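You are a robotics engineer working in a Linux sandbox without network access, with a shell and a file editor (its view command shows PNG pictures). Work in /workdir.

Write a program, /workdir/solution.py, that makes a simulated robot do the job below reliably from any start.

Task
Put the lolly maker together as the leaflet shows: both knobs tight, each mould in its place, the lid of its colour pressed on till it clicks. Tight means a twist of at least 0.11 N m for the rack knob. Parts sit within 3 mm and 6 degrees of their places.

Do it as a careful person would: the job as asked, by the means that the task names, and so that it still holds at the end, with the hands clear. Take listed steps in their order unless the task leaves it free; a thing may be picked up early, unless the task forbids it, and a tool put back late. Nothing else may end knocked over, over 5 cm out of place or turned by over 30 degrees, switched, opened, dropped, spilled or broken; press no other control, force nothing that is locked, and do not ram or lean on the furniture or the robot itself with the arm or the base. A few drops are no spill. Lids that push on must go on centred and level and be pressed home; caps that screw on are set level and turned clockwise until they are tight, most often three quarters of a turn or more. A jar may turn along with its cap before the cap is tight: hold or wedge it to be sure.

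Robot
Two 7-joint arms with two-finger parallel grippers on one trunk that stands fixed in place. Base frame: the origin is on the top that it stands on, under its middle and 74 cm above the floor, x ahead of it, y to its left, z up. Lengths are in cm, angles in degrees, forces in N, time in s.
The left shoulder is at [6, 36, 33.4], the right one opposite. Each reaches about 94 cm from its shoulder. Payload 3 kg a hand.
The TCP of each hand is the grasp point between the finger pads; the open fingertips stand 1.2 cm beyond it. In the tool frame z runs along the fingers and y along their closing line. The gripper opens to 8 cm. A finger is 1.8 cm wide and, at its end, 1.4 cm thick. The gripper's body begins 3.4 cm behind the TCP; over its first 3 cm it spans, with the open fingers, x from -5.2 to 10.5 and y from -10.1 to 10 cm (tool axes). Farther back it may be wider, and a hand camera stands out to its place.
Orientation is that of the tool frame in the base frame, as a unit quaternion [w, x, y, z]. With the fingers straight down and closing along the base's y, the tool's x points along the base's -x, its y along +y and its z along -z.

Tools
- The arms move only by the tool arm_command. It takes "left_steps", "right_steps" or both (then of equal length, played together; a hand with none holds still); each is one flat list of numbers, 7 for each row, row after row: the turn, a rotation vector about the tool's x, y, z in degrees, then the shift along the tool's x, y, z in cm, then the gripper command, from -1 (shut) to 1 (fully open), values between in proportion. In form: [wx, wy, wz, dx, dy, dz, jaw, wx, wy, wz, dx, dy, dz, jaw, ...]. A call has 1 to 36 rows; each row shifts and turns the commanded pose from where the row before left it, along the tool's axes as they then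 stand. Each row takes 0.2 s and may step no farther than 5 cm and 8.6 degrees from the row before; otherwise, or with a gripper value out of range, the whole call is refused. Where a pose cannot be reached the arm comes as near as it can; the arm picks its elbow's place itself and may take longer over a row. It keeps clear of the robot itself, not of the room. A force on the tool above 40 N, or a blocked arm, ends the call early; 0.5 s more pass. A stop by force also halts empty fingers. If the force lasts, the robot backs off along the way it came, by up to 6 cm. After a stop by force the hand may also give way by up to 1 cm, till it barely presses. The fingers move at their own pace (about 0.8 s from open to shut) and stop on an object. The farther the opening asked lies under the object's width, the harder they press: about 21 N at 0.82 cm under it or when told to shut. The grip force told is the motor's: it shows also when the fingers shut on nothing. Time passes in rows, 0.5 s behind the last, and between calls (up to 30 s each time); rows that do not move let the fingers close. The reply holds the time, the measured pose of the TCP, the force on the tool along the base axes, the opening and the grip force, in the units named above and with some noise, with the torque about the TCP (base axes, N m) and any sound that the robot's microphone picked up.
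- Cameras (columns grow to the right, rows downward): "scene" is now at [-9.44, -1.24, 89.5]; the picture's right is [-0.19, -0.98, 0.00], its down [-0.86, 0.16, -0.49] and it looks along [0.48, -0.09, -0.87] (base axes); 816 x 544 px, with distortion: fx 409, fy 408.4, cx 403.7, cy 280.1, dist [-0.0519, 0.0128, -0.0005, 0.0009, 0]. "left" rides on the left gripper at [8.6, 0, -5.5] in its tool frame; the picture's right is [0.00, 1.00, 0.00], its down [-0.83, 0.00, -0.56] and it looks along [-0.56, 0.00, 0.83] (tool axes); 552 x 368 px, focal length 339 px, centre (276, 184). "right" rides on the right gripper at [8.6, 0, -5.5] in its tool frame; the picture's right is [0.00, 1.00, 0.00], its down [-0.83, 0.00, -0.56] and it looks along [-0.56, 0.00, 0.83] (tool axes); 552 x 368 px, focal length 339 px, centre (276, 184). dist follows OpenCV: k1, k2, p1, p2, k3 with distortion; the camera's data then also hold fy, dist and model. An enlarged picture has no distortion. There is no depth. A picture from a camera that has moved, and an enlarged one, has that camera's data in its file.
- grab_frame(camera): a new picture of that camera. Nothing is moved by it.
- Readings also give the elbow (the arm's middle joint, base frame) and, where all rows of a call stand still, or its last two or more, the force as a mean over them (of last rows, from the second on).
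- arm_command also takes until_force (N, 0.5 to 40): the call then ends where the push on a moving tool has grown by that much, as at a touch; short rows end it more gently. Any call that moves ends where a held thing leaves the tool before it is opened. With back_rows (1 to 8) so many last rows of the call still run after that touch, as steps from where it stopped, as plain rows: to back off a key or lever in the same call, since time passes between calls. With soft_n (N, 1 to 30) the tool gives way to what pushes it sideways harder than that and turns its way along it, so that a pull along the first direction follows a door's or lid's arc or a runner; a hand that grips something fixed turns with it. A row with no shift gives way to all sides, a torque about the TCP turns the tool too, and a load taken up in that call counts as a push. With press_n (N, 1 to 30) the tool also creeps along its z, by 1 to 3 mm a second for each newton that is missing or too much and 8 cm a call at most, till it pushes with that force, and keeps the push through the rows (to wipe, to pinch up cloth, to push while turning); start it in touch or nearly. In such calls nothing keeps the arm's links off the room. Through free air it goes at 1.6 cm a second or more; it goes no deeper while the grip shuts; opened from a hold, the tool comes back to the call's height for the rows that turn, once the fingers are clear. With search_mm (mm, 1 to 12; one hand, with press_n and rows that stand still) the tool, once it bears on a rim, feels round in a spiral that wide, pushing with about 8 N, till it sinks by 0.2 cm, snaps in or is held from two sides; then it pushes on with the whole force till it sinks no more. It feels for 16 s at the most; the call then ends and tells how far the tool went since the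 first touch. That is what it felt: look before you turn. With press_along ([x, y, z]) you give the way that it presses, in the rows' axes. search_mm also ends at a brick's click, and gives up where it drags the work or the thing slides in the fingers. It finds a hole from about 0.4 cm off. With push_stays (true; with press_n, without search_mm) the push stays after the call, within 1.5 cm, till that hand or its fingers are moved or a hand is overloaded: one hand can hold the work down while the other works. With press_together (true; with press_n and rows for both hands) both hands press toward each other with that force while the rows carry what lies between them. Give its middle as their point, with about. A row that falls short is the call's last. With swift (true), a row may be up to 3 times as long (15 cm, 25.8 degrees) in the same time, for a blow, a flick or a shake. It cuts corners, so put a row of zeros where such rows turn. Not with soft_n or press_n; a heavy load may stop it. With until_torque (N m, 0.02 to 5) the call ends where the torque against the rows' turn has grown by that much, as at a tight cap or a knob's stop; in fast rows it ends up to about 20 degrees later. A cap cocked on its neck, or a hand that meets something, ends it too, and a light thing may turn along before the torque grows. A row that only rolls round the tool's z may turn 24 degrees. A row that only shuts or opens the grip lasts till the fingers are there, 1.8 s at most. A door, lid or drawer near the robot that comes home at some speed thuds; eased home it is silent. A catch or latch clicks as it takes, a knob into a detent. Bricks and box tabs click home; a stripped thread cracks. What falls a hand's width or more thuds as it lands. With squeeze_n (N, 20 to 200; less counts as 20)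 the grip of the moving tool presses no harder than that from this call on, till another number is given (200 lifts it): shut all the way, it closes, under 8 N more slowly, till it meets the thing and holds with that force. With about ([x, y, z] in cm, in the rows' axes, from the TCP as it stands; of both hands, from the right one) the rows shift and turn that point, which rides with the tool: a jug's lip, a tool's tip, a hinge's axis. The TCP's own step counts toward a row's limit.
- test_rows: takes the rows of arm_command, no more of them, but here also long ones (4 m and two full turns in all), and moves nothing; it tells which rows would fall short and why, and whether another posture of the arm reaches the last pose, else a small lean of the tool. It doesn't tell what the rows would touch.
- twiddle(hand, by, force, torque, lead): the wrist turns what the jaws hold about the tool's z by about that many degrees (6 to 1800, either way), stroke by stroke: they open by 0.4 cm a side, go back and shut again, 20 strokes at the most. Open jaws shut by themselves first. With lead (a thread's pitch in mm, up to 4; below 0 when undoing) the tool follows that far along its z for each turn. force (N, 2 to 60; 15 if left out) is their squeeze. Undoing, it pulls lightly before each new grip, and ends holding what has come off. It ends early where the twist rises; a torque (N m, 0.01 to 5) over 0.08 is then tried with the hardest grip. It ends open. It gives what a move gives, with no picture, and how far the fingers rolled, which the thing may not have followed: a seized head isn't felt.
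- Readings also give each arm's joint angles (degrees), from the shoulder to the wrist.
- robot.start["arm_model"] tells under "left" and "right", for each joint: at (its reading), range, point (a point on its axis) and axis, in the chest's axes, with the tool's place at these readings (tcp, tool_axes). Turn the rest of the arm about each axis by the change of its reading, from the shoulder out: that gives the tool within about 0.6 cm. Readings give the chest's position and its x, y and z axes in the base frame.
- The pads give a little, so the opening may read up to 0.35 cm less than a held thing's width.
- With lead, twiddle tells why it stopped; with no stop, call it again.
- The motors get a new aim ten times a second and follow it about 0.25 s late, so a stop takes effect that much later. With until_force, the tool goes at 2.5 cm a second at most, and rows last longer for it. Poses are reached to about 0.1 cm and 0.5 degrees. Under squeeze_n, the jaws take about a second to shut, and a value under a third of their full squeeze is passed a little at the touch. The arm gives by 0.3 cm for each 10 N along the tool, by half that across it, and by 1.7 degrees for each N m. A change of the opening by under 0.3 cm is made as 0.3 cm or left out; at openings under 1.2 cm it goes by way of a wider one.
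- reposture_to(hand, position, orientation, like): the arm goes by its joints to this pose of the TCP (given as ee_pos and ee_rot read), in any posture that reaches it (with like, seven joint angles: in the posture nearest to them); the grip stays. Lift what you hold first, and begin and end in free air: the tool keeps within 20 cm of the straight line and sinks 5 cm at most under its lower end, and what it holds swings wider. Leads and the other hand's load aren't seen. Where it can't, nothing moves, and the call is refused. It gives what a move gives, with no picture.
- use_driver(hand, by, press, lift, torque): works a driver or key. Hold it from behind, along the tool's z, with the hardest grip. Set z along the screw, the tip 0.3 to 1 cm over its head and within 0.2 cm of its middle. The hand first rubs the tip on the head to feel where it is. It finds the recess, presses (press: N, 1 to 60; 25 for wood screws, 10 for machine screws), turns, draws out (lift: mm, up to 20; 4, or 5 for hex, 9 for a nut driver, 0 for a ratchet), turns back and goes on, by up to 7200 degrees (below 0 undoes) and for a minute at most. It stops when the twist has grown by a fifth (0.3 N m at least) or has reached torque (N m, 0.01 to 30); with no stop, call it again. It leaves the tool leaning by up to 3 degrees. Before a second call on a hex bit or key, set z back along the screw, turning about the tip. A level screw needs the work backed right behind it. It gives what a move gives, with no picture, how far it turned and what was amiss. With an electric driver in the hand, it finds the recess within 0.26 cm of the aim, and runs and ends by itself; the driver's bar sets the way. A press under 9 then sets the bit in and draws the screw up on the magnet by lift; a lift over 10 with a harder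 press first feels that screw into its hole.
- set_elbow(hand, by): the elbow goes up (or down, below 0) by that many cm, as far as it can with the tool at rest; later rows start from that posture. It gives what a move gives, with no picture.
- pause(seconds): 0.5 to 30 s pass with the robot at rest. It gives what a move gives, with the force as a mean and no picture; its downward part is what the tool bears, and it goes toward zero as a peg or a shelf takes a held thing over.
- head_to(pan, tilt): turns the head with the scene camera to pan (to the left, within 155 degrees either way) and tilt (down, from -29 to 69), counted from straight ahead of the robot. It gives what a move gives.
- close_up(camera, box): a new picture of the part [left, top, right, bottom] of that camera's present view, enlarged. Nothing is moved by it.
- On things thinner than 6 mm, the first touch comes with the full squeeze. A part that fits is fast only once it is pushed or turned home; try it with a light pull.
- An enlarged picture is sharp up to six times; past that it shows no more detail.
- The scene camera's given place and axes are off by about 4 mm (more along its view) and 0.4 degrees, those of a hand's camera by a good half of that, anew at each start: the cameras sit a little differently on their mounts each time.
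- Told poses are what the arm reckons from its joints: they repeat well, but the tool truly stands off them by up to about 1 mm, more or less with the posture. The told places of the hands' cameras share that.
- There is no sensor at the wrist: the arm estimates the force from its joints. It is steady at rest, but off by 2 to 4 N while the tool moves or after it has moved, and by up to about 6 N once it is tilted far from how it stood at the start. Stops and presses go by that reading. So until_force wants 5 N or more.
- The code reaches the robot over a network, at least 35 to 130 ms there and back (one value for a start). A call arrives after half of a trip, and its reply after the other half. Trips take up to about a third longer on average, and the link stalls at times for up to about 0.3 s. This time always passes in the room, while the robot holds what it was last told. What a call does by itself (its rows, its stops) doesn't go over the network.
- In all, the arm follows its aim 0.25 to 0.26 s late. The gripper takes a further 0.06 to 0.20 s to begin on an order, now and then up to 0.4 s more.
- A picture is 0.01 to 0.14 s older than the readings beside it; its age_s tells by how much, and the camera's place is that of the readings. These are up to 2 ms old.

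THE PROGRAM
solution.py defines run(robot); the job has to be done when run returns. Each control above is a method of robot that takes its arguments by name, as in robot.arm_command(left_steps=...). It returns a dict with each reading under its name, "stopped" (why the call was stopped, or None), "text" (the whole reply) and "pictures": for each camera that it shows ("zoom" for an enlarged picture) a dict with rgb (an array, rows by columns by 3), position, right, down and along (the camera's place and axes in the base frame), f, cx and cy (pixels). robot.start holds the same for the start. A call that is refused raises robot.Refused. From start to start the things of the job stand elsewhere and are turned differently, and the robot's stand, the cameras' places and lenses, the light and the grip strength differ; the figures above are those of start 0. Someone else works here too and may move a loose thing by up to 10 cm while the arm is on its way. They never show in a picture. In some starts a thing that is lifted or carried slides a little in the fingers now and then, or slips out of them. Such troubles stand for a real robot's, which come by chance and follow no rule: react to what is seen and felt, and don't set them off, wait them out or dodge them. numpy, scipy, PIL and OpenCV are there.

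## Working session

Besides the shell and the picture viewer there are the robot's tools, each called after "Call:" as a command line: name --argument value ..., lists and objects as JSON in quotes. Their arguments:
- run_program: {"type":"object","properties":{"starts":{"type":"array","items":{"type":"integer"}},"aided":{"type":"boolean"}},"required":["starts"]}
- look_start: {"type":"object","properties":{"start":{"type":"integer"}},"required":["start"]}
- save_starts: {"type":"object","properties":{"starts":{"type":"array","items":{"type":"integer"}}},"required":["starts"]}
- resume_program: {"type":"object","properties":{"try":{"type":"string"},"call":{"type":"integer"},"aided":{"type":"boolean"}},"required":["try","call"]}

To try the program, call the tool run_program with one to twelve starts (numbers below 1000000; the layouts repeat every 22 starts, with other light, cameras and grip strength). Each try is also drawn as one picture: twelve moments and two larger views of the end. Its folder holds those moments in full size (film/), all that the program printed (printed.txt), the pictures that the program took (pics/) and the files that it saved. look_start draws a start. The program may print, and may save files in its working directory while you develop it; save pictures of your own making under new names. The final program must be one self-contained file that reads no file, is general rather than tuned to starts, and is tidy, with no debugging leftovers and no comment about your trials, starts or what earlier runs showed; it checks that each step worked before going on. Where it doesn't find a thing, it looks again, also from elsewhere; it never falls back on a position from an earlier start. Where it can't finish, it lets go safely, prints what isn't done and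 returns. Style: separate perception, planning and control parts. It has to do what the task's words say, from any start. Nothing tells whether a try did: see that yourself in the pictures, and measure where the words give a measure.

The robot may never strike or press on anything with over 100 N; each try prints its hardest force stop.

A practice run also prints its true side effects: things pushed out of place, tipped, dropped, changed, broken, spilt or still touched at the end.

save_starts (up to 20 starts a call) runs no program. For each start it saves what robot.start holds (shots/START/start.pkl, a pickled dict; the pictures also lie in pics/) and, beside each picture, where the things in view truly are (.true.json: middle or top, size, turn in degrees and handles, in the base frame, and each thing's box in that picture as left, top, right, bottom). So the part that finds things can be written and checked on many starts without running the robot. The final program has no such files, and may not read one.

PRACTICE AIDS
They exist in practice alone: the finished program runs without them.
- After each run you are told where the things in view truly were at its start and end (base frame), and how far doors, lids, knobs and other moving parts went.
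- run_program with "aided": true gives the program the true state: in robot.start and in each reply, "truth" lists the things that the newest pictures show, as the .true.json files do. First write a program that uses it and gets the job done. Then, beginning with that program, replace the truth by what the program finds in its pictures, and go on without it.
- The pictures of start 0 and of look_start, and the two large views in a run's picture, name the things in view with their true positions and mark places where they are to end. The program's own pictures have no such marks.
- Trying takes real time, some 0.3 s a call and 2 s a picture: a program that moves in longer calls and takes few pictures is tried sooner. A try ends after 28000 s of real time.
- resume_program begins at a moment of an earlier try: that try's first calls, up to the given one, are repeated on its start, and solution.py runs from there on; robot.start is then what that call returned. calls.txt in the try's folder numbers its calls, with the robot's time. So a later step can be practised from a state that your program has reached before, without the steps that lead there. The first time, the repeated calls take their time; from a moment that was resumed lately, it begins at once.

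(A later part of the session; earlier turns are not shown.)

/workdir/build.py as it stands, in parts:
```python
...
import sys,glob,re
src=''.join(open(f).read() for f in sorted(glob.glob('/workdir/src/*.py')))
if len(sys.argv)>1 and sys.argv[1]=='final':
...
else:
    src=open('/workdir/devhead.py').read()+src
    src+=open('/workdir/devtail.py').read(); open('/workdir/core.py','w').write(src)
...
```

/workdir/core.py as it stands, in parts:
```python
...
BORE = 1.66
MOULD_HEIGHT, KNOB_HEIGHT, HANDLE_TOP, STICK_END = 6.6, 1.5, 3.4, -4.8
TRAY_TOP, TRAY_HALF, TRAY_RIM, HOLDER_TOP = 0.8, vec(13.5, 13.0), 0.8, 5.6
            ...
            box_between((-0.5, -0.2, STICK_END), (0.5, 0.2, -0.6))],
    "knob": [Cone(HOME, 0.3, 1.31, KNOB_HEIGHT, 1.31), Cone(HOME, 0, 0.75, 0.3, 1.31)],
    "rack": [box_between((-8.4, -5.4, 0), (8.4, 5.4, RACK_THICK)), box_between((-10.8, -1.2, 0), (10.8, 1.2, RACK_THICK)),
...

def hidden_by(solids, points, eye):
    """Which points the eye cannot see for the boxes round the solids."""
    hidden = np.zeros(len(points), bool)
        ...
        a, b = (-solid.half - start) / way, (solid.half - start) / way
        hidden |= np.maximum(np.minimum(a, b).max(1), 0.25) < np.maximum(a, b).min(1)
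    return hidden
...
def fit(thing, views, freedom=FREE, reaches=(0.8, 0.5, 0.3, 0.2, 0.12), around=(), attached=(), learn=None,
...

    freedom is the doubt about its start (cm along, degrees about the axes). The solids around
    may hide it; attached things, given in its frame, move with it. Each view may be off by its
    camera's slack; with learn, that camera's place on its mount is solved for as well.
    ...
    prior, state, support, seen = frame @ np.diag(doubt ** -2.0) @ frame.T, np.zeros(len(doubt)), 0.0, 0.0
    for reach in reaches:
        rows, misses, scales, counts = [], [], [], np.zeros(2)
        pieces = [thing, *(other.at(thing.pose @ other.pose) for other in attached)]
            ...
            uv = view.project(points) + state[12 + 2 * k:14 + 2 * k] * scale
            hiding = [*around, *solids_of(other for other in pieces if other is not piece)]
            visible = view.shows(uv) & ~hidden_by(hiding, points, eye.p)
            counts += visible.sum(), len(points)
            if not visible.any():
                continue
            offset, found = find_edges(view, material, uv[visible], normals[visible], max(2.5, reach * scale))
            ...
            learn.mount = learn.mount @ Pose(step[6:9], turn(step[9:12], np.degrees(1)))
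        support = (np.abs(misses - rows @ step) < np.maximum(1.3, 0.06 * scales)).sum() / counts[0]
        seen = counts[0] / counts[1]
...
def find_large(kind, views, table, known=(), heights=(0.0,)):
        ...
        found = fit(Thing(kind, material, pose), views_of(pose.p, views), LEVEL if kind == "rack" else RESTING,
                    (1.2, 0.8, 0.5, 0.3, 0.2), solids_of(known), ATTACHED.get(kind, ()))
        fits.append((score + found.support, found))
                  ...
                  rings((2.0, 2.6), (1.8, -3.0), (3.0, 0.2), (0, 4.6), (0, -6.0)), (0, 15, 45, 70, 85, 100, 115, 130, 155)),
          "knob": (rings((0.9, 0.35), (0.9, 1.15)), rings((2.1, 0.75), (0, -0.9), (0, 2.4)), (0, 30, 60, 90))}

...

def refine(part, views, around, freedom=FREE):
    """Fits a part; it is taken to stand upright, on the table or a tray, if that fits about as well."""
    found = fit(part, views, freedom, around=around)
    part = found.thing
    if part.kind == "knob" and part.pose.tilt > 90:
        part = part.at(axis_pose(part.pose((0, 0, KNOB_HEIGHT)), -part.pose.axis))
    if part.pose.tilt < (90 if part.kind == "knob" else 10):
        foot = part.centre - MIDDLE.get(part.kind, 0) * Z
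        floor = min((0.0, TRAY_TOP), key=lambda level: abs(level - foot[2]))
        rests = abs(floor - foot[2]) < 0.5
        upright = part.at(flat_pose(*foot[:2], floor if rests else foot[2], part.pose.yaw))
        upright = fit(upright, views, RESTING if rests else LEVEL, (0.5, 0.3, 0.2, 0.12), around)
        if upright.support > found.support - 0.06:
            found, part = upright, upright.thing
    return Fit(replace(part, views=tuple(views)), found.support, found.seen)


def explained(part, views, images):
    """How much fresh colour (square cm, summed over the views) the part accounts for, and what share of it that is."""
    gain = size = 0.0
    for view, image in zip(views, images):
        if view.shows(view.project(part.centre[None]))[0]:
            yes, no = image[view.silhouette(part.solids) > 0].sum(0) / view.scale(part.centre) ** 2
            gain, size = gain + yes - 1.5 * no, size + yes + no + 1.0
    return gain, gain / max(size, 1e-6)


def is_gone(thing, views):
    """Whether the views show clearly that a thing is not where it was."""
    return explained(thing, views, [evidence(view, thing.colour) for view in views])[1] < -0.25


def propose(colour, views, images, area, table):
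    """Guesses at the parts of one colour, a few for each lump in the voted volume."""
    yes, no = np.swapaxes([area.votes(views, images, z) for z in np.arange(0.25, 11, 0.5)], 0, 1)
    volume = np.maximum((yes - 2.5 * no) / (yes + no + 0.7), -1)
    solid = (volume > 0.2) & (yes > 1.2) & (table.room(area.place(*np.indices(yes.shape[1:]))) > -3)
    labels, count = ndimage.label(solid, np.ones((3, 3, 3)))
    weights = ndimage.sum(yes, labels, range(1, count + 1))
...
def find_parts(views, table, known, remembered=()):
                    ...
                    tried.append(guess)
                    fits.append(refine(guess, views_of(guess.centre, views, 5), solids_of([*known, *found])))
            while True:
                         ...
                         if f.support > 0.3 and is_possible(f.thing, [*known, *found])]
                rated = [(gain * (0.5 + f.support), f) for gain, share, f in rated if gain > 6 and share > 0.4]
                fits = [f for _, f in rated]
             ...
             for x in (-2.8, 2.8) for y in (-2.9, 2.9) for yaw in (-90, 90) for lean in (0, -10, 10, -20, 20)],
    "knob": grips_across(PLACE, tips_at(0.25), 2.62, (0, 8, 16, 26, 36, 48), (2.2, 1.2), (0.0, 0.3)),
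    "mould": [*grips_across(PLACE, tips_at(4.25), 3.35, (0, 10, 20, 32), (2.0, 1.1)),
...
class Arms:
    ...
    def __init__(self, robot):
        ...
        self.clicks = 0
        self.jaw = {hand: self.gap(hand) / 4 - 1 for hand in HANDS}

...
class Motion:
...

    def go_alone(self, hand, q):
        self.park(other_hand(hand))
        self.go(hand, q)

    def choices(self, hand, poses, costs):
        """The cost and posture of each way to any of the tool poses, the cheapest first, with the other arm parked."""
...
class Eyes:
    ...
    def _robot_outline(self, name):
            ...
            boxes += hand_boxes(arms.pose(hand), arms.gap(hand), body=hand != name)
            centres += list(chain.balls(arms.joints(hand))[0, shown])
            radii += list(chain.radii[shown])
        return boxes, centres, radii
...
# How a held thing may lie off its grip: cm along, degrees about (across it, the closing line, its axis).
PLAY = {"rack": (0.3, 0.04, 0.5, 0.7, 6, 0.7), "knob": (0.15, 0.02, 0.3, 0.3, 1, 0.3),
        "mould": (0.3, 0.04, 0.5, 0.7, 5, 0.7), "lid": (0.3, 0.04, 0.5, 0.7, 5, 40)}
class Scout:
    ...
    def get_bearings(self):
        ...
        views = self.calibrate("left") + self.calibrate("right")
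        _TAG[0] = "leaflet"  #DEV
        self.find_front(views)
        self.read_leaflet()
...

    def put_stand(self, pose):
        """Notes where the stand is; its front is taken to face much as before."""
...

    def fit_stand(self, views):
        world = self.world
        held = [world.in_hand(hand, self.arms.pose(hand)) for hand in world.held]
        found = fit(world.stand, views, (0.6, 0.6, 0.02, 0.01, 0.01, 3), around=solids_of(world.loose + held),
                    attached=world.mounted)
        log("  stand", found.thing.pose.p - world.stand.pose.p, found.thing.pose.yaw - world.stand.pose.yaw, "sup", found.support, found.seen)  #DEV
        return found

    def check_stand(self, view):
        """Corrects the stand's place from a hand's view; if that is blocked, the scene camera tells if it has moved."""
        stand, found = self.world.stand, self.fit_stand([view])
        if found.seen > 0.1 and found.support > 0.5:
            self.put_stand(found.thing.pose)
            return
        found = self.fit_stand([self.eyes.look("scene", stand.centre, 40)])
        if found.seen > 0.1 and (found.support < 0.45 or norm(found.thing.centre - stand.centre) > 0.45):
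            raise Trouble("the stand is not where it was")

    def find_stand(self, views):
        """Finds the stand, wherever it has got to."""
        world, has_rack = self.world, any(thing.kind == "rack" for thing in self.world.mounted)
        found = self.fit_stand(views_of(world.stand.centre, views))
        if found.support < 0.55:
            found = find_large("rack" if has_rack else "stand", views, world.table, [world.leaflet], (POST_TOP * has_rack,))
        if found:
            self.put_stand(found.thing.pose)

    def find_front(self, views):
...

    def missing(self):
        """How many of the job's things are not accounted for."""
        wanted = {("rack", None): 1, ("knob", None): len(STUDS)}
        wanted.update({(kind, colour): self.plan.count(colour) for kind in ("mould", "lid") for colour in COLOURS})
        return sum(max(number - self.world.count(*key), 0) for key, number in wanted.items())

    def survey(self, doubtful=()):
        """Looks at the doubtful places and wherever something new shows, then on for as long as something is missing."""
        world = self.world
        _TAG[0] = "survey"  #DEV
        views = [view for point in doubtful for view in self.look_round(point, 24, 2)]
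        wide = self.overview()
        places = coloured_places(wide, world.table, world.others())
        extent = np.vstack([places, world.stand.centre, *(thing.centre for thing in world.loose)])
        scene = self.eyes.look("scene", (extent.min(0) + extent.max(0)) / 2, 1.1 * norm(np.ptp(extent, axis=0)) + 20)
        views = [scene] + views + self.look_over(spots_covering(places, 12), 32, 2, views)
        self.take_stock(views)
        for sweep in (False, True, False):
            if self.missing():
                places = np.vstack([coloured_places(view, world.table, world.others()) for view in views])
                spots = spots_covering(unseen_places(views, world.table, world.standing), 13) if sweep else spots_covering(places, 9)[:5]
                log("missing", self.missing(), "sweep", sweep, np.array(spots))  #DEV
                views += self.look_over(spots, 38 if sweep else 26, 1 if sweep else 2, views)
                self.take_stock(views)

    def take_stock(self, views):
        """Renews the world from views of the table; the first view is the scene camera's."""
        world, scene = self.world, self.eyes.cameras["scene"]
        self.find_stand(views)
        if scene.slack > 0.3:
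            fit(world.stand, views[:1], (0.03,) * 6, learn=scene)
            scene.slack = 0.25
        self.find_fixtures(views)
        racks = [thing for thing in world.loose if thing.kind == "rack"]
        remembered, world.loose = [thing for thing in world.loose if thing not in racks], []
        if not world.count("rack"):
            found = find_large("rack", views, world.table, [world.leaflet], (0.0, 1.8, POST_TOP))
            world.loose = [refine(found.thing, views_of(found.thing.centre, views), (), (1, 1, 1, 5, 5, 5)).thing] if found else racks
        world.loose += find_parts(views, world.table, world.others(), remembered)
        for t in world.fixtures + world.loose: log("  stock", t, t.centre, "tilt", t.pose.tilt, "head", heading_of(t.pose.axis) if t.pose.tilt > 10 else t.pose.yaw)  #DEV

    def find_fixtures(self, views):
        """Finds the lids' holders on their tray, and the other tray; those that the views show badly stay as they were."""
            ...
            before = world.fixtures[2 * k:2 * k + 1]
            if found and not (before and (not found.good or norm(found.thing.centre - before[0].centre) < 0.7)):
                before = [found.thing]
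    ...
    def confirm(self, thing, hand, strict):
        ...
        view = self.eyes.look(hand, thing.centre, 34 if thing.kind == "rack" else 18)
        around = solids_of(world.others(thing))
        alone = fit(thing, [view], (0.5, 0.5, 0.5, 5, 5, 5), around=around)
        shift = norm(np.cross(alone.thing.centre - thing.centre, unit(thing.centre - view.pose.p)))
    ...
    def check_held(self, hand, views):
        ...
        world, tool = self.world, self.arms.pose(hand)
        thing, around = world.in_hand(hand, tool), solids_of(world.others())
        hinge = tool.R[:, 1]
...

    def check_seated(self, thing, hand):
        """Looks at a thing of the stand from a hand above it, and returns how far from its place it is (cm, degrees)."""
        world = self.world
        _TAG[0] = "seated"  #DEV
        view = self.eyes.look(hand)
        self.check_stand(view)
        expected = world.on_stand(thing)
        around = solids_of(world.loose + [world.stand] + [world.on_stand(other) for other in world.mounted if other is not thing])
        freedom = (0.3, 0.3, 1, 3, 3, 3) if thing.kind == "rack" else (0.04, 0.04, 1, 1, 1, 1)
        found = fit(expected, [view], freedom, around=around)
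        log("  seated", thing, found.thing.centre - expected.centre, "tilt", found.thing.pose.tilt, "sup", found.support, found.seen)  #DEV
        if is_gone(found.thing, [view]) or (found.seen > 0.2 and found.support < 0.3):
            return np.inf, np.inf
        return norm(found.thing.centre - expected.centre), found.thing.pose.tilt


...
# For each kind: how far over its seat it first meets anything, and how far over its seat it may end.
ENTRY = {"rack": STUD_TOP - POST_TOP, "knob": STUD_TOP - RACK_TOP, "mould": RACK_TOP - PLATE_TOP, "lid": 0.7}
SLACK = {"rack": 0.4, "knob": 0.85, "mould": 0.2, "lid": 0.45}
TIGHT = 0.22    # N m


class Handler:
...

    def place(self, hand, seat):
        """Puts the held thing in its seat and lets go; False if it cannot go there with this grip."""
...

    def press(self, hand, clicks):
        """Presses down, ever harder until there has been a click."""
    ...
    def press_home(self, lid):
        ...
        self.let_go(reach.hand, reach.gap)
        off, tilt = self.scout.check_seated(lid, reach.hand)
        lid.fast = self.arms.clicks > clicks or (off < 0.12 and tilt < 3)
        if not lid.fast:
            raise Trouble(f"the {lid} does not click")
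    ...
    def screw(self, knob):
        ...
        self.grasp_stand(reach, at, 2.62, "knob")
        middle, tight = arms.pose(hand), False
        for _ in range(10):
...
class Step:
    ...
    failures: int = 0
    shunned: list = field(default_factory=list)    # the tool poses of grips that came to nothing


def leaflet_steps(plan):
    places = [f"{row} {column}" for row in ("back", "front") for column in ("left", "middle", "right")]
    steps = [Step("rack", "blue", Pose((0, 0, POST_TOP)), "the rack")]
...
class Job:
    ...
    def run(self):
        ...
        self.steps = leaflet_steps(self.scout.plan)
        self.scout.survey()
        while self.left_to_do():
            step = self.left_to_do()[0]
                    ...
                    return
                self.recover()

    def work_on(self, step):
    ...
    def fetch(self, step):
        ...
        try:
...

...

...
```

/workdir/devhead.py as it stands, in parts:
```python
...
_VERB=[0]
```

View /workdir/v/a.png

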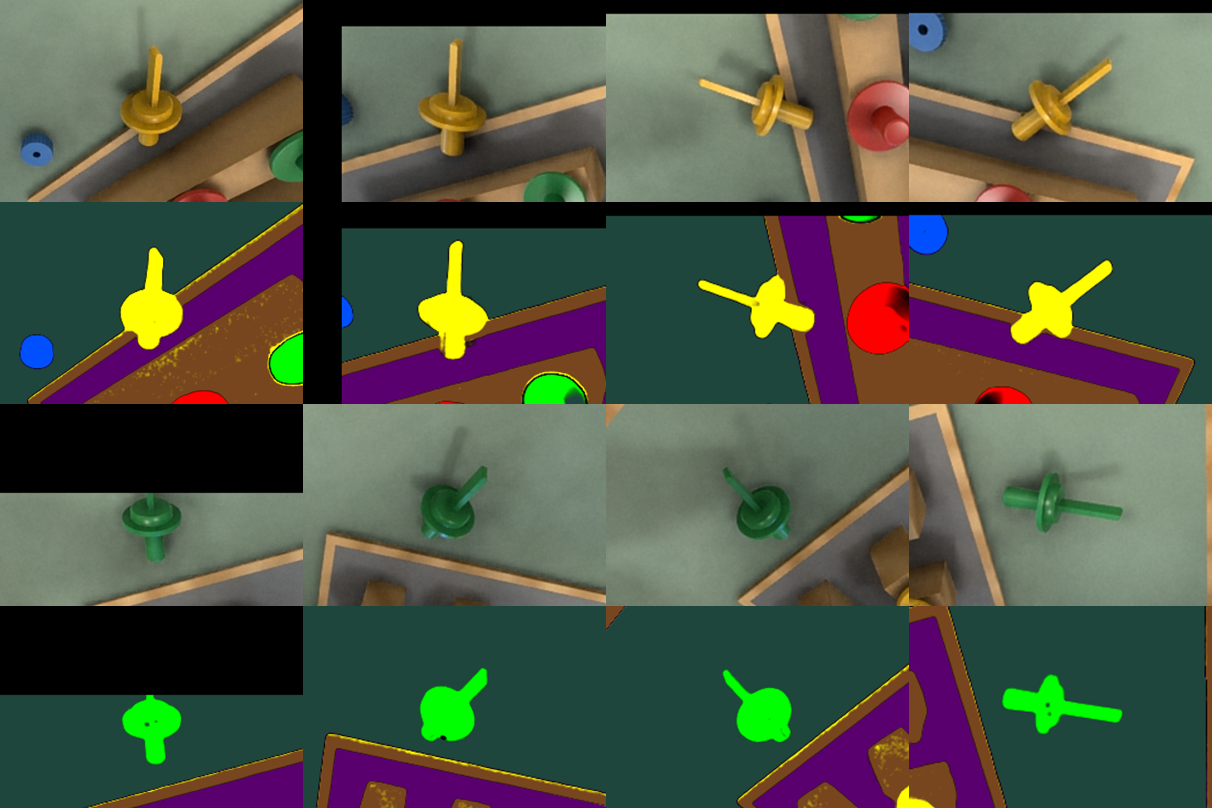

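```bash
cd /workdir && cat > _e.py <<'E'
from shape import *
r='runs/022_start1'; V=at(r,80,174,['survey']); W=at(r,0,10,['wide'])[0]; table=Table(W); V=[V[1]]+V[2:]
print(len(V),table.corners, table.room(vec(82,39.4,0)))
p=vec(82,39.4,2.3)
print([(v.camera.name,round(v.scale(p)),bool(v.shows(v.project(p[None]))[0]),round(float(sample(v.maps['green'],v.project(p[None])[None])[0,0]),1)) for v in V if v.shows(v.project(p[None]))[0]])
area=Area(table.corners,.5); im=[evidence(v,'green',[]) for v in V]
G=propose('green',V,im,area,table)
for g in G:
    if norm(g.centre-p)<6:
        f=refine(g,views_of(g.centre,V,5),[]); print(g,g.centre,round(g.pose.tilt),round(heading_of(g.pose.axis)),'->',f.thing.centre,round(f.thing.pose.tilt),round(f.support,2),np.round(explained(f.thing,V,im),2),is_possible(f.thing,[]))
E
python _e.py; grep "stock green\|holders" runs/022_start1/log.txt | head -12 | cut -c1-120
```

```text
17 [[-36.66  -2.43]
 [ 16.76 -55.47]
 [101.76  30.14]
 [ 48.34  83.18]] 7.352477420414971
[('scene', 5, True, 0.0), ('left', 10, True, 1.0), ('left', 14, True, 1.0), ('left', 11, True, 1.0), ('left', 9, True, 1.0)]
green mould [81.34 39.53  2.25] 55 40 -> [81.23 39.61  2.2 ] 60 0.19 [-46.25  -0.4 ] True
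green lid [80.7  38.3   1.37] 100 20 -> [80.85 38.4   0.85] 102 0.2 [-6.58 -0.07] False
green lid [82.33 39.44  2.05] 115 -140 -> [81.98 39.46  2.27] 115 0.83 [21.55  0.29] True
green lid [80.25 38.56  2.2 ] 130 -80 -> [80.46 38.58  1.99] 131 0.2 [-21.65  -0.26] False
green lid [80.47 38.72  1.69] 85 -100 -> [80.5  38.68  1.61] 88 0.19 [-27.52  -0.35] True
[174]   large holders [71.34, 22.53, 0.0] 45.0 0.5099999904632568 -> [71.37, 22.66, 0.01] 45.02 0.61 0.74
[174]   stock holders [71.37, 22.66, 0.01] tilt 0.0 head 45.02
[174]   stock green mould [32.4, -37.06, 3.3] tilt 0.0 head 1.16
[174]   stock green mould [60.02, 0.03, 3.3] tilt 0.0 head -14.53
[174]   stock green lid [71.38, 33.25, 5.43] tilt 0.0 head 17.8
[264]   large holders [71.34, 22.53, 0.0] 45.0 0.5299999713897705 -> [71.37, 22.64, 0.02] 45.03 0.62 0.59
[264]   stock holders [71.37, 22.66, 0.01] tilt 0.0 head 45.02
[264]   stock green mould [32.39, -37.06, 3.3] tilt 0.0 head -0.17
[264]   stock green mould [60.08, 0.05, 3.3] tilt 0.0 head -9.68
[264]   stock green lid [71.38, 33.26, 5.47] tilt 0.0 head 18.48
[264]   stock green lid [81.97, 39.44, 2.22] tilt 114.79 head -150.29
[1078]   large holders [70.34, 21.03, 0.0] 45.0 0.3100000023841858 -> [70.85, 21.2, -0.0] 44.71 0.62 0.96
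```

```bash
cd /workdir && grep -h "pick knob\|joint \[[5-9]" runs/022_start1/log.txt | head -8 | sed 's/, /,/g' | cut -c1-100; cat > _e.py <<'E'
from shape import *
ims=[]
for r,t,lean in (('0',253,0),('0',265,0),('1',346,0),('1',629,0),('5',276,0),('5',287,0),('5',390,0),('5',674,-48)):
    v=at('runs/022_start'+r,t-1,t+1,['held','aim'])[0]; tool=tool_of(v); K=[g for g in GRIPS['knob'] if g.lean==lean][0]
    res=[]
    for sw in (0,15,-15):
        k=Thing('knob','blue',tool@Pose(R=turn(Y,sw))@K.tool.inverse()); f=fit(k,[v],(.3,.04,.3,.5,12,.5),(.6,.4,.25,.15,.1,.1),axes=tool.R); k=Thing('knob','blue',tool@K.tool.inverse())
        R=resid(f.thing,[v]); res.append((np.sqrt(np.mean(np.minimum(R[:,3]**2,.01))),f))
        print(r,t,sw,tool.local(f.thing.centre)-tool.local(k.centre),round(rotvec(tool.R.T@f.thing.pose.R@k.pose.R.T@tool.R)[1],1),round(f.support,2),round(res[-1][0],3),end=' | ')
    print(); ims.append(overlay(v,[min(res,key=lambda e:e[0])[1].thing],gain=1.8)[228:,171:381])
save('v/a.png',ims,4,.6)
E
python _e.py
```

```text
[330] pick knob [53.97,28.98,0.75] tilt 0.0 left place 0 2.62 4.82 cost 3.31 [-62.95,26.78,68.3,137.
[336]      joint [53.97,28.97,0.75] tilt 0.0 sup 0.83
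[607] pick knob [77.28,10.53,1.68] tilt 10.59 left place 0 2.62 4.82 cost 3.75 [-0.1,56.07,27.82,66.
[620]      joint [77.28,10.55,1.65] tilt 12.31 sup 0.89
[862]      joint [52.27,-17.58,3.32] tilt 0.0 sup 0.93
[960]      joint [60.07,0.06,3.31] tilt 0.0 sup 0.8
[1404]      joint [66.09,27.95,5.43] tilt 0.0 sup 0.95
[1632]      joint [76.75,27.85,5.5] tilt 0.0 sup 0.71
0 253 0 [-0.01  0.   -0.08] -1.5 1.0 0.013 | 0 253 15 [ 0.12  0.   -0.16] 0.8 1.0 0.013 | 0 253 -15 [-0.14  0.    0.01] -4.3 0.97 0.021 | 
0 265 0 [-0.01  0.   -0.06] -2.0 0.75 0.017 | 0 265 15 [ 0.14  0.   -0.16] 0.8 0.75 0.016 | 0 265 -15 [-0.16  0.    0.03] -5.6 0.72 0.019 | 
1 346 0 [0.1  0.   0.02] -1.6 0.98 0.017 | 1 346 15 [ 0.23  0.   -0.07] 0.4 0.98 0.015 | 1 346 -15 [ 0.   -0.    0.09] -3.2 0.98 0.02 | 
1 629 0 [-0.04 -0.   -0.05] 9.3 1.0 0.024 | 1 629 15 [ 0.15 -0.   -0.18] 10.9 0.98 0.025 | 1 629 -15 [-0.25 -0.   -0.13] -9.1 0.71 0.054 | 
5 276 0 [-0.04  0.01 -0.1 ] 3.9 0.98 0.014 | 5 276 15 [ 0.1   0.01 -0.19] 5.7 1.0 0.017 | 5 276 -15 [-0.13  0.01 -0.03] 2.5 1.0 0.016 | 
5 287 0 [-0.01  0.01 -0.12] 4.3 1.0 0.013 | 5 287 15 [ 0.12  0.01 -0.21] 5.9 1.0 0.013 | 5 287 -15 [-0.12  0.01 -0.04] 2.7 1.0 0.017 | 
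5 390 0 [ 0.01  0.   -0.14] -4.8 1.0 0.011 | 5 390 15 [ 0.14  0.   -0.23] -2.5 1.0 0.012 | 5 390 -15 [-0.09  0.01 -0.06] -6.9 1.0 0.015 | 
5 674 0 [ 0.04 -0.   -0.01] -7.9 0.91 0.034 | 5 674 15 [ 0.11 -0.01 -0.25] 16.9 0.61 0.033 | 5 674 -15 [-0.2  -0.01  0.09] -19.1 0.97 0.02 | 
```

View /workdir/v/a.png

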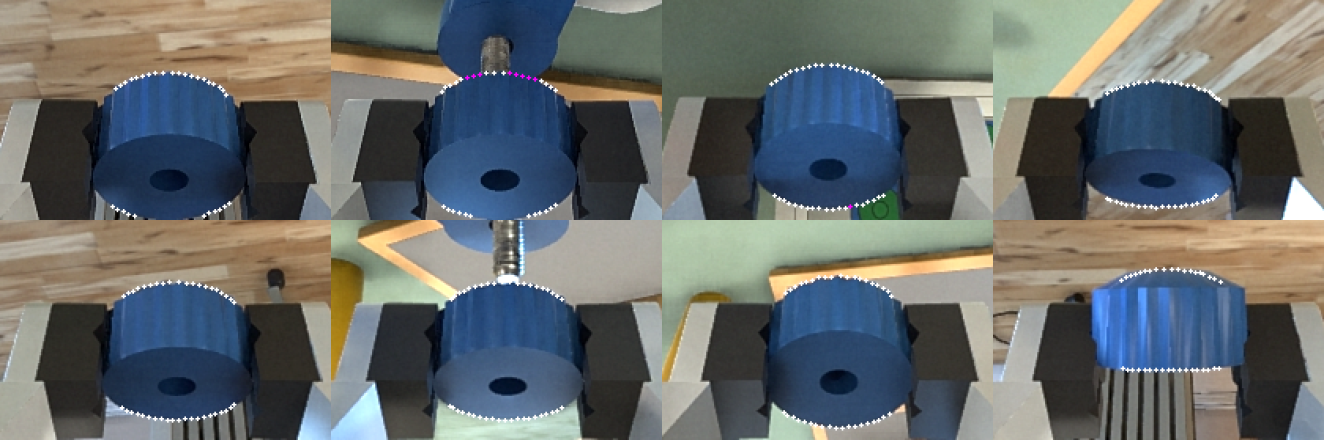

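```bash
cd /workdir
cat > ed.py <<'E'
import glob
def sub(old,new,count=1):
    hits=[(f,open(f).read()) for f in sorted(glob.glob('/workdir/src/*.py'))]; hits=[(f,s) for f,s in hits if old in s]
    n=sum(s.count(old) for f,s in hits); assert n==count or (count==0 and n),(n,old[:80])
    for f,s in hits: open(f,'w').write(s.replace(old,new))
def span(start,end,new):
    hits=[(f,open(f).read()) for f in sorted(glob.glob('/workdir/src/*.py'))]; hits=[(f,s) for f,s in hits if start in s]
    assert len(hits)==1 and hits[0][1].count(start)==1,(len(hits),start); f,s=hits[0]; a=s.index(start); b=s.index(end,a+1) if end else len(s)
    open(f,'w').write(s[:a]+new+s[b:])
E
cat > _e.py <<'E'
from ed import *
sub("self.jaw = {hand: self.gap(hand) / 4 - 1 for hand in HANDS}","self.jaw = {hand: min(self.gap(hand) / 4 - 1, 1.0) for hand in HANDS}")
# --- fit
sub('''def hidden_by(solids, points, eye):
    """Which points the eye cannot see for the boxes round the solids."""''','''def hidden_by(solids, points, eye, ahead=0.25):
    """For which points the line to the eye, from that far ahead of them on, meets the boxes round the solids."""''')
sub("np.minimum(a, b).max(1), 0.25)","np.minimum(a, b).max(1), ahead)")
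sub('''The solids around
    may hide it;''','''The things around
    may hide it;''')
sub('''    for reach in reaches:
        rows,''','''    around = [(other.colour, other.solids) for other in around]
    for reach in reaches:
        rows,''')
sub('''            hiding = [*around, *solids_of(other for other in pieces if other is not piece)]
            visible = view.shows(uv) & ~hidden_by(hiding, points, eye.p)
''','''            visible = view.shows(uv)
            for colour, solids in around + [(other.colour, other.solids) for other in pieces if other is not piece]:
                visible &= ~hidden_by(solids, points, eye.p, -15 if colour == material else 0.25)
''')
sub("np.maximum(1.3, 0.06 * scales)","np.maximum(1.3, 0.085 * scales)")
sub("(1.2, 0.8, 0.5, 0.3, 0.2), solids_of(known), ATTACHED","(1.2, 0.8, 0.5, 0.3, 0.2), known, ATTACHED")
sub("views_of(guess.centre, views, 5), solids_of([*known, *found])))","views_of(guess.centre, views, 5), [*known, *found]))")
span("def refine(part","def explained(",'''def refine(part, views, around, freedom=FREE):
    """Fits a part; it is taken to stand on end, on the table or a tray, if that fits about as well."""
    found = fit(part, views, freedom, around=around)
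    part, is_knob = found.thing, part.kind == "knob"
    lean = min(part.pose.tilt, 180 - part.pose.tilt) if is_knob else part.pose.tilt
    if lean < (25 if is_knob else 10):
        middle = MIDDLE.get(part.kind, 0)
        band = part.pose((0, 0, middle + KNOB_CHAMFER / 2 * is_knob))
        stances = [(floor + middle + up * KNOB_CHAMFER / 2 * is_knob - band[2], floor + middle, up)
                   for floor in (0.0, TRAY_TOP) for up in (1, -1)[:1 + is_knob]]
        miss, height, up = min(stances, key=lambda stance: abs(stance[0]) - 0.06 * stance[2])
        rests = abs(miss) < 0.5
        height, up = (height, up) if rests else (part.centre[2], 1)
        rot = turn(Z, part.pose.yaw) @ turn(X, 90 - 90 * up)
        standing = part.at(Pose((*part.centre[:2], height - up * middle), rot))
        standing = fit(standing, views, RESTING if rests else LEVEL, (0.5, 0.3, 0.2, 0.12), around)
        if standing.support > found.support - 0.06:
            found = standing
    return Fit(replace(found.thing, views=tuple(views)), found.support, found.seen)


''')
sub("MOULD_HEIGHT, KNOB_HEIGHT, HANDLE_TOP, STICK_END = 6.6, 1.5, 3.4, -4.8","MOULD_HEIGHT, KNOB_HEIGHT, KNOB_CHAMFER, HANDLE_TOP, STICK_END = 6.6, 1.5, 0.3, 3.4, -4.8")
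sub("[Cone(HOME, 0.3, 1.31, KNOB_HEIGHT, 1.31), Cone(HOME, 0, 0.75, 0.3, 1.31)]","[Cone(HOME, KNOB_CHAMFER, 1.31, KNOB_HEIGHT, 1.31), Cone(HOME, 0, 0.75, KNOB_CHAMFER, 1.31)]")
sub('''rings((0.9, 0.35), (0.9, 1.15)), rings((2.1, 0.75), (0, -0.9), (0, 2.4)), (0, 30, 60, 90))''','''rings((0.9, 0.45), (0.9, 1.15)), rings((2.1, 0.75), (0, -0.9), (0, 2.4)), (0, 30, 60, 90))''')
span("def explained(","def propose(",'''def explained(part, views, images):
    """How much fresh colour (square cm, summed over the views) the part accounts for, and what share of it that is."""
    gain = size = 0.0
    for view, image in zip(views, images):
        if view.shows(view.project(part.centre[None]))[0]:
            yes, no = image[view.silhouette(part.solids) > 0].sum(0) / max(view.scale(part.centre), 9) ** 2
            gain, size = gain + yes - 1.5 * no, size + yes + no + min(view.scale(part.centre) / 9, 1) ** 2
    return gain, gain / max(size, 1e-6)


def is_gone(thing, views):
    """Whether the views show clearly that a thing is not where it was."""
    images = []
    for view in views:
        image, doubt = evidence(view, thing.colour), 2 * int(view.camera.slack * view.scale(thing.centre)) + 3
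        kernel = np.ones((doubt, doubt), np.uint8)
        images.append(np.dstack([cv2.dilate(image[..., 0], kernel), cv2.erode(image[..., 1], kernel)]))
    return explained(thing, views, images)[1] < -0.25


''')
sub("if gain > 6 and share > 0.4]","if gain > 5 and share > 0.35]")
sub("centres += list(chain.balls(arms.joints(hand))[0, shown])\n            radii += list(chain.radii[shown])","centres += list(chain.balls(arms.joints(hand))[0, shown])\n            radii += list(chain.radii[shown] + 1.2 * (hand != name))")
sub('''    "knob": grips_across(PLACE, tips_at(0.25), 2.62, (0, 8, 16, 26, 36, 48), (2.2, 1.2), (0.0, 0.3)),''','''    "knob": [*grips_across(PLACE, tips_at(0.25), 2.62, (0, 8, 16, 26, 36, 48), (2.2, 1.2), (0.0, 0.3)),
             *grips_across(PASS, lambda lean: 0.9, 2.62, SIDEWAYS[:5], (2.2, 1.2), (0.3, 0.7, 1.0))],''')
# --- scout
span("    def fit_stand(self","    def find_stand(",'''    def fit_stand(self, views):
        world = self.world
        held = [world.in_hand(hand, self.arms.pose(hand)) for hand in world.held]
        found = fit(world.stand, views, (0.6, 0.6, 0.02, 0.01, 0.01, 3), around=world.loose + held, attached=world.mounted)
        log("  stand", found.thing.pose.p - world.stand.pose.p, found.thing.pose.yaw - world.stand.pose.yaw, "sup", found.support, found.seen)  #DEV
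        return found

    def check_stand(self, view):
        """Corrects the stand's place from a hand's view; if that is blocked, the scene camera tells if it has moved."""
        stand, found = self.world.stand, self.fit_stand([view])
        if found.seen > 0.1:
            moved = found.support < 0.4
            if not moved:
                self.put_stand(found.thing.pose)
        else:
            found = self.fit_stand([self.eyes.look("scene", stand.centre, 40)])
            moved = found.seen > 0.2 and (found.support < 0.3 or norm(found.thing.centre - stand.centre) > 0.6)
        if moved:
            raise Trouble("the stand is not where it was")

''')
sub('''        if found.support < 0.55:
            found = find_large("rack" if has_rack else "stand", views, world.table, [world.leaflet], (POST_TOP * has_rack,))
        if found:
            self.put_stand(found.thing.pose)
''','''        if found.support < 0.5:
            found = find_large("rack" if has_rack else "stand", views, world.table, [world.leaflet], (POST_TOP * has_rack,))
        if found:
            self.put_stand(found.thing.pose)
''')
sub('''        _TAG[0] = "leaflet"  #DEV
''','''        self.calibrate_scene()
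        _TAG[0] = "leaflet"  #DEV
''')
sub('''    def put_stand(self, pose):''','''    def calibrate_scene(self):
        self.overview()
        view, stand = self.eyes.look("scene", self.world.stand.centre, 40), self.world.stand
        shifted = fit(stand, [view], (3, 3, 0.02, 0.01, 0.01, 2), (2.0, 1.3, 0.8, 0.5, 0.3))
        view.camera.mount = Pose(view.told.local(view.told.p + stand.centre - shifted.thing.centre))
        log("scene", stand.centre - shifted.thing.centre, shifted.support)  #DEV
        if fit(stand, [view], (0.03,) * 6, learn=view.camera).good:
            view.camera.slack = 0.25
        else:
            view.camera.mount = Pose()

    def put_stand(self, pose):''')
span("    def missing(self):","    def find_fixtures(",'''    def missing(self):
        """How many of the job's things are not accounted for."""
        wanted = {("rack", None): 1, ("knob", None): len(STUDS)}
        wanted.update({(kind, colour): self.plan.count(colour) for kind in ("mould", "lid") for colour in COLOURS})
        return sum(max(number - self.world.count(*key), 0) for key, number in wanted.items())

    def survey(self, doubtful=(), thorough=False):
        """Looks at the doubtful places and wherever something new shows; if thorough, all over the table too."""
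        world = self.world
        _TAG[0] = "survey"  #DEV
        views = [view for point in doubtful for view in self.look_round(point, 24, 2)]
        wide = self.overview()
        places = coloured_places(wide, world.table, world.others())
        extent = np.vstack([places, world.stand.centre, *(thing.centre for thing in world.loose)])
        scene = self.eyes.look("scene", (extent.min(0) + extent.max(0)) / 2, 1.1 * norm(np.ptp(extent, axis=0)) + 20)
        views = [scene] + views + self.look_over(spots_covering(places, 12), 32, 2, views)
        self.take_stock(views)
        for sweep in (False, True, False)[:3 if thorough else 1]:
            if self.missing():
                if sweep:
                    spots = spots_covering(unseen_places(views, world.table, world.standing), 13)
                else:
                    spots = spots_covering(np.vstack([coloured_places(view, world.table, world.others()) for view in views]), 9)[:4]
                log("missing", self.missing(), "sweep", sweep, np.array(spots))  #DEV
                views += self.look_over(spots, 38 if sweep else 26, 1 if sweep else 2, views)
                self.take_stock(views)

    def take_stock(self, views):
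        """Renews the world from views of the table."""
        world = self.world
        self.find_stand(views)
        self.find_fixtures(views)
        world.mounted = [thing for thing in world.mounted if not is_gone(world.on_stand(thing), views)]
        racks = [thing for thing in world.loose if thing.kind == "rack"]
        remembered, world.loose = [thing for thing in world.loose if thing not in racks], []
        if not world.count("rack"):
            found = find_large("rack", views, world.table, [world.leaflet], (0.0, 1.8, POST_TOP))
            world.loose = [refine(found.thing, views_of(found.thing.centre, views), (), (1, 1, 1, 5, 5, 5)).thing] if found else racks
        world.loose += find_parts(views, world.table, world.others(), remembered)
        for t in world.fixtures + world.loose: log("  stock", t, t.centre, "tilt", t.pose.tilt, "head", heading_of(t.pose.axis) if t.pose.tilt > 10 else t.pose.yaw)  #DEV
        log("mounted", len(world.mounted), "loose", len(world.loose))  #DEV

''')
sub("norm(found.thing.centre - before[0].centre) < 0.7))","norm(found.thing.centre - before[0].centre) < 1.5))")
sub("        around = solids_of(world.others(thing))\n        alone","        around = world.others(thing)\n        alone")
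sub("thing, around = world.in_hand(hand, tool), solids_of(world.others())","thing, around = world.in_hand(hand, tool), world.others()")
sub('''"knob": (0.15, 0.02, 0.3, 0.3, 1, 0.3)''','''"knob": (0.1, 0.02, 0.3, 0.3, 6, 0.3)''')
span("    def check_seated(self",None,'''    def check_seated(self, thing, hand):
        """Looks at a thing of the stand from a hand above it, and returns how high over its place it is."""
        world = self.world
        _TAG[0] = "seated"  #DEV
        view = self.eyes.look(hand)
        self.check_stand(view)
        expected = world.on_stand(thing)
        around = world.loose + [world.stand] + [world.on_stand(other) for other in world.mounted if other is not thing]
        freedom = (0.3, 0.3, 1, 3, 3, 3) if thing.kind == "rack" else (0.06, 0.06, 1, 1, 1, 1)
        found = fit(expected, [view], freedom, around=around)
        log("  seated", thing, found.thing.centre - expected.centre, "tilt", found.thing.pose.tilt, "sup", found.support, found.seen)  #DEV
        if is_gone(found.thing, [view]) or (found.seen > 0.2 and found.support < 0.3) or found.thing.pose.tilt > 3:
            raise Trouble(f"the {thing} does not sit in its place")
        return found.thing.centre[2] - expected.centre[2]
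''')
# --- handler
span("ENTRY = {","TIGHT =",'''ENTRY = {"rack": STUD_TOP - POST_TOP, "knob": STUD_TOP - RACK_TOP, "mould": RACK_TOP - PLATE_TOP, "lid": 0.7}
SLACK = {"rack": 0.35, "knob": 1.1, "mould": 0.25, "lid": 0.45}
NUDGES = [(0, 0, 0), *circle(0.17, 0, 6)[[0, 3, 1, 4, 2, 5]]]
''')
span("    def place(self, hand, seat):","    def press(self",'''    def sight_stand(self, thing, reach, seat):
        """Looks at the stand from where the hand will bring a thing that is going to block its view."""
        placing = self.planner.place(reach.hand, thing.at(reach.grip.tool.inverse()), seat, reach.grip.width, thing)
        if placing:
            self.motion.park(other_hand(reach.hand))
            self.hover(placing)
            _TAG[0] = "sight"  #DEV
            self.scout.check_stand(self.eyes.look(reach.hand))

    def place(self, hand, seat):
        """Puts the held thing in its seat and lets go; False if it cannot go there with this grip."""
        world, arms = self.world, self.arms
        for _ in range(3):
            reach = self.planner.place(hand, world.held[hand], seat, self.grips[hand].width)
            if not reach:
                return False
            log("place", hand, reach.tool.p, "tilt", 180 - reach.tool.tilt, reach.gap, "cost", reach.cost, reach.q)  #DEV
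            self.motion.park(other_hand(hand))
            self.hover(reach)
            goal = self.aim(hand, seat)
            if norm(goal.p - reach.tool.p) < 0.8 and norm(rotvec(goal.R.T @ reach.tool.R)) < 6:
                break
        thing, clicks = replace(world.held[hand], pose=seat), arms.clicks
        self.lower(hand, seat, goal)
        if thing.kind == "lid":
            self.press(hand, clicks)
        self.let_go(hand, reach.gap)
        thing.fast = arms.clicks > clicks if thing.kind == "lid" else thing.kind != "knob"
        if self.scout.check_seated(thing, hand) > SLACK[thing.kind] + 0.45:
            raise Trouble(f"the {thing} sits too high")
        world.mounted.append(thing)
        return True

    def lower(self, hand, seat, goal):
        """Lowers the held thing into its seat, with a fresh look just over it and small shifts if it sticks.

        A thing that may have caught is never lifted out again, for the stand would come with it.
        """
        arms, kind = self.arms, self.world.held[hand].kind
        over = (ENTRY[kind] + 0.7) * Z
        self.exits[hand] = Z, arms.pose(hand).p[2]
        arms.move(hand, Pose((*goal.p[:2], arms.pose(hand).p[2]), goal.R), 1.0)
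        if self.advance(hand, goal.shifted(over), Z) > 0.5:
            raise Trouble(f"the {kind} meets something over its place")
        goal, start = self.aim(hand, seat), over
        for nudge in NUDGES:
            arms.settle(hand, goal.shifted(start + nudge))
            height = self.sink(hand, goal.shifted(nudge), SLACK[kind])
            if height < SLACK[kind]:
                return
            start = (height + 0.35) * Z
        if kind != "knob" and height > ENTRY[kind] - 0.3:
            raise Trouble(f"the {kind} does not go into its place")

    def sink(self, hand, goal, slack):
        """Goes down to the goal, or until the held thing bears on something twice at one height; returns that height."""
        arms, heights = self.arms, [np.inf]
        while len(heights) < 5:
            pose = arms.pose(hand)
            near = Pose((*goal.p[:2], min(goal.p[2] + slack + 0.3, pose.p[2] - 0.05)), goal.R)
            rows = arms.rows_to(hand, near, 0.35) + arms.rows_to(hand, goal.shifted(-0.1 * Z), 0.12, near)
            arms.play(hand, rows, until_force=5.5)
            self.motion.check_grip(hand)
            heights.append(arms.pose(hand).p[2] - goal.p[2])
            log("  sunk", arms.pose(hand).p - goal.p, "force", arms.force(hand))  #DEV
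            if heights[-1] < slack or heights[-1] > heights[-2] - 0.15:
                break
        return heights[-1]

''')
sub('''        off, tilt = self.scout.check_seated(lid, reach.hand)
        lid.fast = self.arms.clicks > clicks or (off < 0.12 and tilt < 3)
''','''        lid.fast = self.scout.check_seated(lid, reach.hand) < 0.12 or self.arms.clicks > clicks
''')
span("        middle, tight = arms.pose(hand), False",None,'''        middle = arms.pose(hand).p
        for _ in range(7):
            stopped = arms.call("twiddle", hand=hand, by=600, lead=1.0, torque=TIGHT)
            log("  twiddled", arms.pose(hand).p - middle, arms.gap(hand), arms.force(holder), arms.joints(hand)[6])  #DEV
            if stopped:
                break
            pose = arms.pose(hand)
            arms.set_gap(hand, reach.gap)
            arms.move(hand, Pose((*middle[:2], max(pose.p[2], middle[2] - 0.1)), swing(pose.axis, -Z) @ pose.R))
        self.let_go(hand, reach.gap)
        knob.fast = self.scout.check_seated(knob, hand) < 0.33 and "twist" in (stopped or "")
        self.let_go(holder, hold.gap)
        if not knob.fast:
            raise Trouble("the knob is not down and tight")
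''')
# --- job
sub('''        self.doubtful = thing.centre
        try:
''','''        if thing.kind == "rack" and seat:
            self.doubtful = world.stand.centre
            self.handler.sight_stand(thing, reach, seat)
        self.doubtful = thing.centre
        try:
''')
sub('''        things = [thing for thing in world.loose if (thing.kind, thing.colour) == (step.kind, step.colour)]
        choices = [(thing, planner.pick(thing, step.seat, step.shunned), step.seat) for thing in things]
''','''        things = [thing for thing in world.loose if step.takes(thing)]
        choices = [(thing, planner.pick(thing, shunned=step.shunned), None)
                   for thing in world.loose if world.is_on_stand(thing) and thing not in things]
        if not any(reach for _, reach, _ in choices):
            choices = [(thing, planner.pick(thing, step.seat, step.shunned), step.seat) for thing in things]
''')
sub("use = handler.grips[hand].use if (held.kind, held.colour) == (step.kind, step.colour) else MOVE","use = handler.grips[hand].use if step.takes(held) else MOVE")
sub('''that came to nothing
''','''that came to nothing

    def takes(self, thing):
        return (thing.kind, thing.colour) == (self.kind, self.colour)
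''')
sub('''        self.scout.survey()
        while''','''        self.survey()
        while''')
sub("                self.recover()\n","                self.recover(step)\n")
sub("        self.scout.survey([self.handler.set_down(hand)])","        self.survey([self.handler.set_down(hand)])")
span("    def recover(self):","    def finish(",'''    def survey(self, doubtful=(), thorough=False):
        """Looks round, and notes any loose part that turns out to sit in its place."""
        world = self.world
        self.scout.survey(doubtful, thorough)
        for step, thing in itertools.product(self.steps, list(world.loose)):
            off = (world.stand.pose @ step.seat).local(thing.pose.p)
            if (step.takes(thing) and not world.seated(step.kind, step.seat) and thing.pose.tilt < 8
                    and norm(off[:2]) < 0.4 and abs(off[2]) < SLACK[step.kind] + 0.15):
                world.loose.remove(thing)
                world.mounted.append(Thing(step.kind, step.colour, step.seat, fast=step.kind in ("rack", "mould")))

    def recover(self, step):
        self.clear_hands()
        lost = not any(map(step.takes, [*self.world.loose, *self.world.held.values()])) and step.failures > 1
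        try:
            self.survey([] if self.doubtful is None else [self.doubtful], lost)
        except Trouble as trouble:
            print(f"While looking round: {trouble}.")

''')
sub('''    def go_alone(self, hand, q):
        self.park(other_hand(hand))
        self.go(hand, q)

''','')
s=open('devhead.py').read()
s=s.replace("    _pickle.dump(p,","    w=_JOB[0].world; f=lambda t:(t.kind,t.colour,t.pose.p,t.pose.R); p['world']=dict(stand=w.stand and f(w.stand),mounted=[*map(f,w.mounted)],loose=[*map(f,w.loose)],fixtures=[*map(f,w.fixtures)],held={h:f(t) for h,t in w.held.items()},leaflet=w.leaflet and f(w.leaflet),tools={h:(_JOB[0].arms.pose(h).p,_JOB[0].arms.pose(h).R) for h in ('left','right')})\n    _pickle.dump(p,")
open('devhead.py','w').write(s)
s=open('off.py').read()
s=s.replace("v.tag,v.n,v.t=","v.world=unpack(p.get('world')); v.tag,v.n,v.t=")
s+='''
def unpack(d):
    if not d: return None
    w=World(); f=lambda e:e and Thing(e[0],e[1],Pose(e[2],e[3])); w.stand,w.leaflet=f(d['stand']),f(d['leaflet']); w.mounted,w.loose,w.fixtures=([*map(f,d[k])] for k in('mounted','loose','fixtures')); w.held={h:f(t) for h,t in d['held'].items()}
    w.tools={h:Pose(*e) for h,e in d['tools'].items()}; w.inhand=[w.in_hand(h,w.tools[h]) for h in w.held]; return w
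'''
open('off.py','w').write(s)
E
python _e.py && ./build.py d0.py && (timeout 560 python m1.py d0.py 0 > o1.txt 2>&1 & SLIP=0.004 timeout 560 python m1.py d0.py 5 > o2.txt 2>&1; wait); cut -c1-200 o1.txt o2.txt | head -50
```

```text
The lolly maker is put together.
0 sim 1213 real 141 clicked 6 knobs [2000, 2000]
Trouble with the red mould at the back left: the red mould slipped out of the left hand.
Trouble with the red mould at the back left: the red mould slipped out of the left hand.
Trouble with the yellow lid at the back middle: the yellow lid slipped out of the left hand.
Trouble with the yellow lid at the back middle: the yellow lid slipped out of the left hand.
Trouble with the green lid at the back right: the green lid slipped out of the left hand.
Trouble with the green lid at the front left: the green lid slipped out of the left hand.
Trouble with the yellow lid at the front right: the yellow lid slipped out of the left hand.
Trouble with the yellow lid at the front right: the yellow lid slipped out of the left hand.
Trouble with the yellow lid at the front right: the yellow lid slipped out of the right hand.
Trouble with the yellow lid at the front right: no lid for it is to be found.
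Trouble with the yellow lid at the front right: no lid for it is to be found.
Trouble with the yellow lid at the front right: no lid for it is to be found.
Trouble with the yellow lid at the front right: no lid for it is to be found.
Trouble with the yellow lid at the front right: no lid for it is to be found.
Trouble with the yellow lid at the front right: no lid for it is to be found.
Not done: the yellow lid at the front right.
5 sim 2549 real 438 clicked 5 knobs [2000, 2000]
[717] SIM slip red mould
[717] SIM falls red mould [38.1, -0.81, 14.51]
[758] SIM slip red mould
[758] SIM falls red mould [32.71, -14.7, 16.49]
[1010] SIM slip yellow lid
[1010] SIM falls yellow lid [60.81, 16.07, 18.64]
[1068] SIM slip yellow lid
[1068] SIM falls yellow lid [42.04, 3.15, 10.4]
[1189] SIM slip green lid
[1189] SIM falls green lid [46.02, 7.16, 15.17]
```

```bash
cd /workdir && cat t10.py | head -40; grep "stock" mk/11/log.txt | tail -14 | grep "mould\|tray" | cut -c1-100; grep "stock" mk/13/log.txt | tail -7 | cut -c1-100; python mt.py v/a.png 2 1 shots/11/pics/*scene*.png shots/13/pics/*scene*.png; ls runs/021_start13/k | wc -l
```

```text
from off import *
import core,mock,sys
TB=Table(load('runs/021_start0',[0])[1][0])
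def setup(n):
    T=mock.layout(n); S=mock.Sim(n,T); A=Arms(S); W=World(); W.table=TB; W.leaflet,W.stand=T[:2]; W.fixtures=T[2:5]; W.loose=T[6:]; W.ceiling=CLUTTER_TOP
    M=Motion(A,W); P=Planner(M)
    for h in HANDS: A.reply[h+'_joint angles']=M.PARKED
    return T,A,W,M,P
def why(n,xy,alone=False):
    T,A,W,M,P=setup(n); t=min(W.loose,key=lambda t:norm(t.centre[:2]-xy))
    if alone: W.loose=[t]
    G=[g for g in GRIPS[t.kind] if (axis_pose(t.pose.p,t.pose.axis).R@g.tool.axis)[2]<-.62]; tools=[axis_pose(t.pose.p,t.pose.axis)@g.tool for g in G]; th=W.others()
    c=squeeze_cost(tools,[g.gap for g in G],Z,solids_of(x for x in th if x.kind!='tray'),solids_of(x for x in th if x.kind=='tray')); ok=np.flatnonzero(np.isfinite(c))
    print(n,t,t.centre,'tilt',round(t.pose.tilt),'head',round(heading_of(t.pose.axis)),'low',t.pose(SKIN[t.kind])[:,2].min().round(2),len(G),'free',len(ok),sorted({(G[k].lean,G[k].width) for k in ok}))
    for h in HANDS if len(ok) else ():
        sp=M.space(h,M.PARKED); q,e=sp.postures([tools[k] for k in ok],M.PARKED,False); hv,cl=P._hover(sp,q,Z); k=np.argmin(e+100*~cl)
        print('  ',h,'ik',np.isfinite(e).sum(),'hover',(cl&np.isfinite(e)).sum(),e[k].round(1),q[k].round(),'margin',sp.chain.margin(q[k]).round(),'room',sp.clearance(q[k],False))
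if __name__=='__main__':
    for a in ((0,(29,-43)),(4,(19,-42)),(14,(42,-30)),(14,(20,-39)),(0,(47,-14)),(0,(28,-25)),(13,(73,30),1),(13,(75,19),1),(3,(66,12),1)): why(*a)
    T,A,W,M,P=setup(0); print(A.chains['right'].low,A.chains['right'].high)
[896]   stock red mould [28.41, -35.89, 4.1] tilt 0.0 head 1.27
[896]   stock green mould [18.52, -38.69, 1.53] tilt 86.0 head -175.01
[911]   stock tray [71.78, 22.48, -0.01] tilt 0.0 head 44.59
[911]   stock tray [26.68, -22.15, -0.0] tilt 0.0 head 44.84
[911]   stock yellow mould [24.5, -0.9, 3.3] tilt 0.0 head -13.48
[911]   stock red mould [28.41, -35.89, 4.1] tilt 0.0 head 1.28
[911]   stock green mould [18.51, -38.69, 1.52] tilt 85.94 head -175.01
[1072]   stock green lid [72.71, 29.89, 3.1] tilt 115.06 head 19.91
[1087]   stock holders [71.44, 22.98, -0.01] tilt 0.0 head 41.15
[1087]   stock tray [71.44, 22.98, -0.01] tilt 0.0 head 41.15
[1087]   stock tray [25.89, -20.45, 0.0] tilt 0.0 head 47.86
[1087]   stock red lid [74.7, 18.8, 2.5] tilt 69.03 head -50.09
[1087]   stock yellow lid [80.0, 18.39, 3.09] tilt 114.91 head 139.98
[1087]   stock green lid [72.71, 29.9, 3.1] tilt 115.12 head 19.89
36
```

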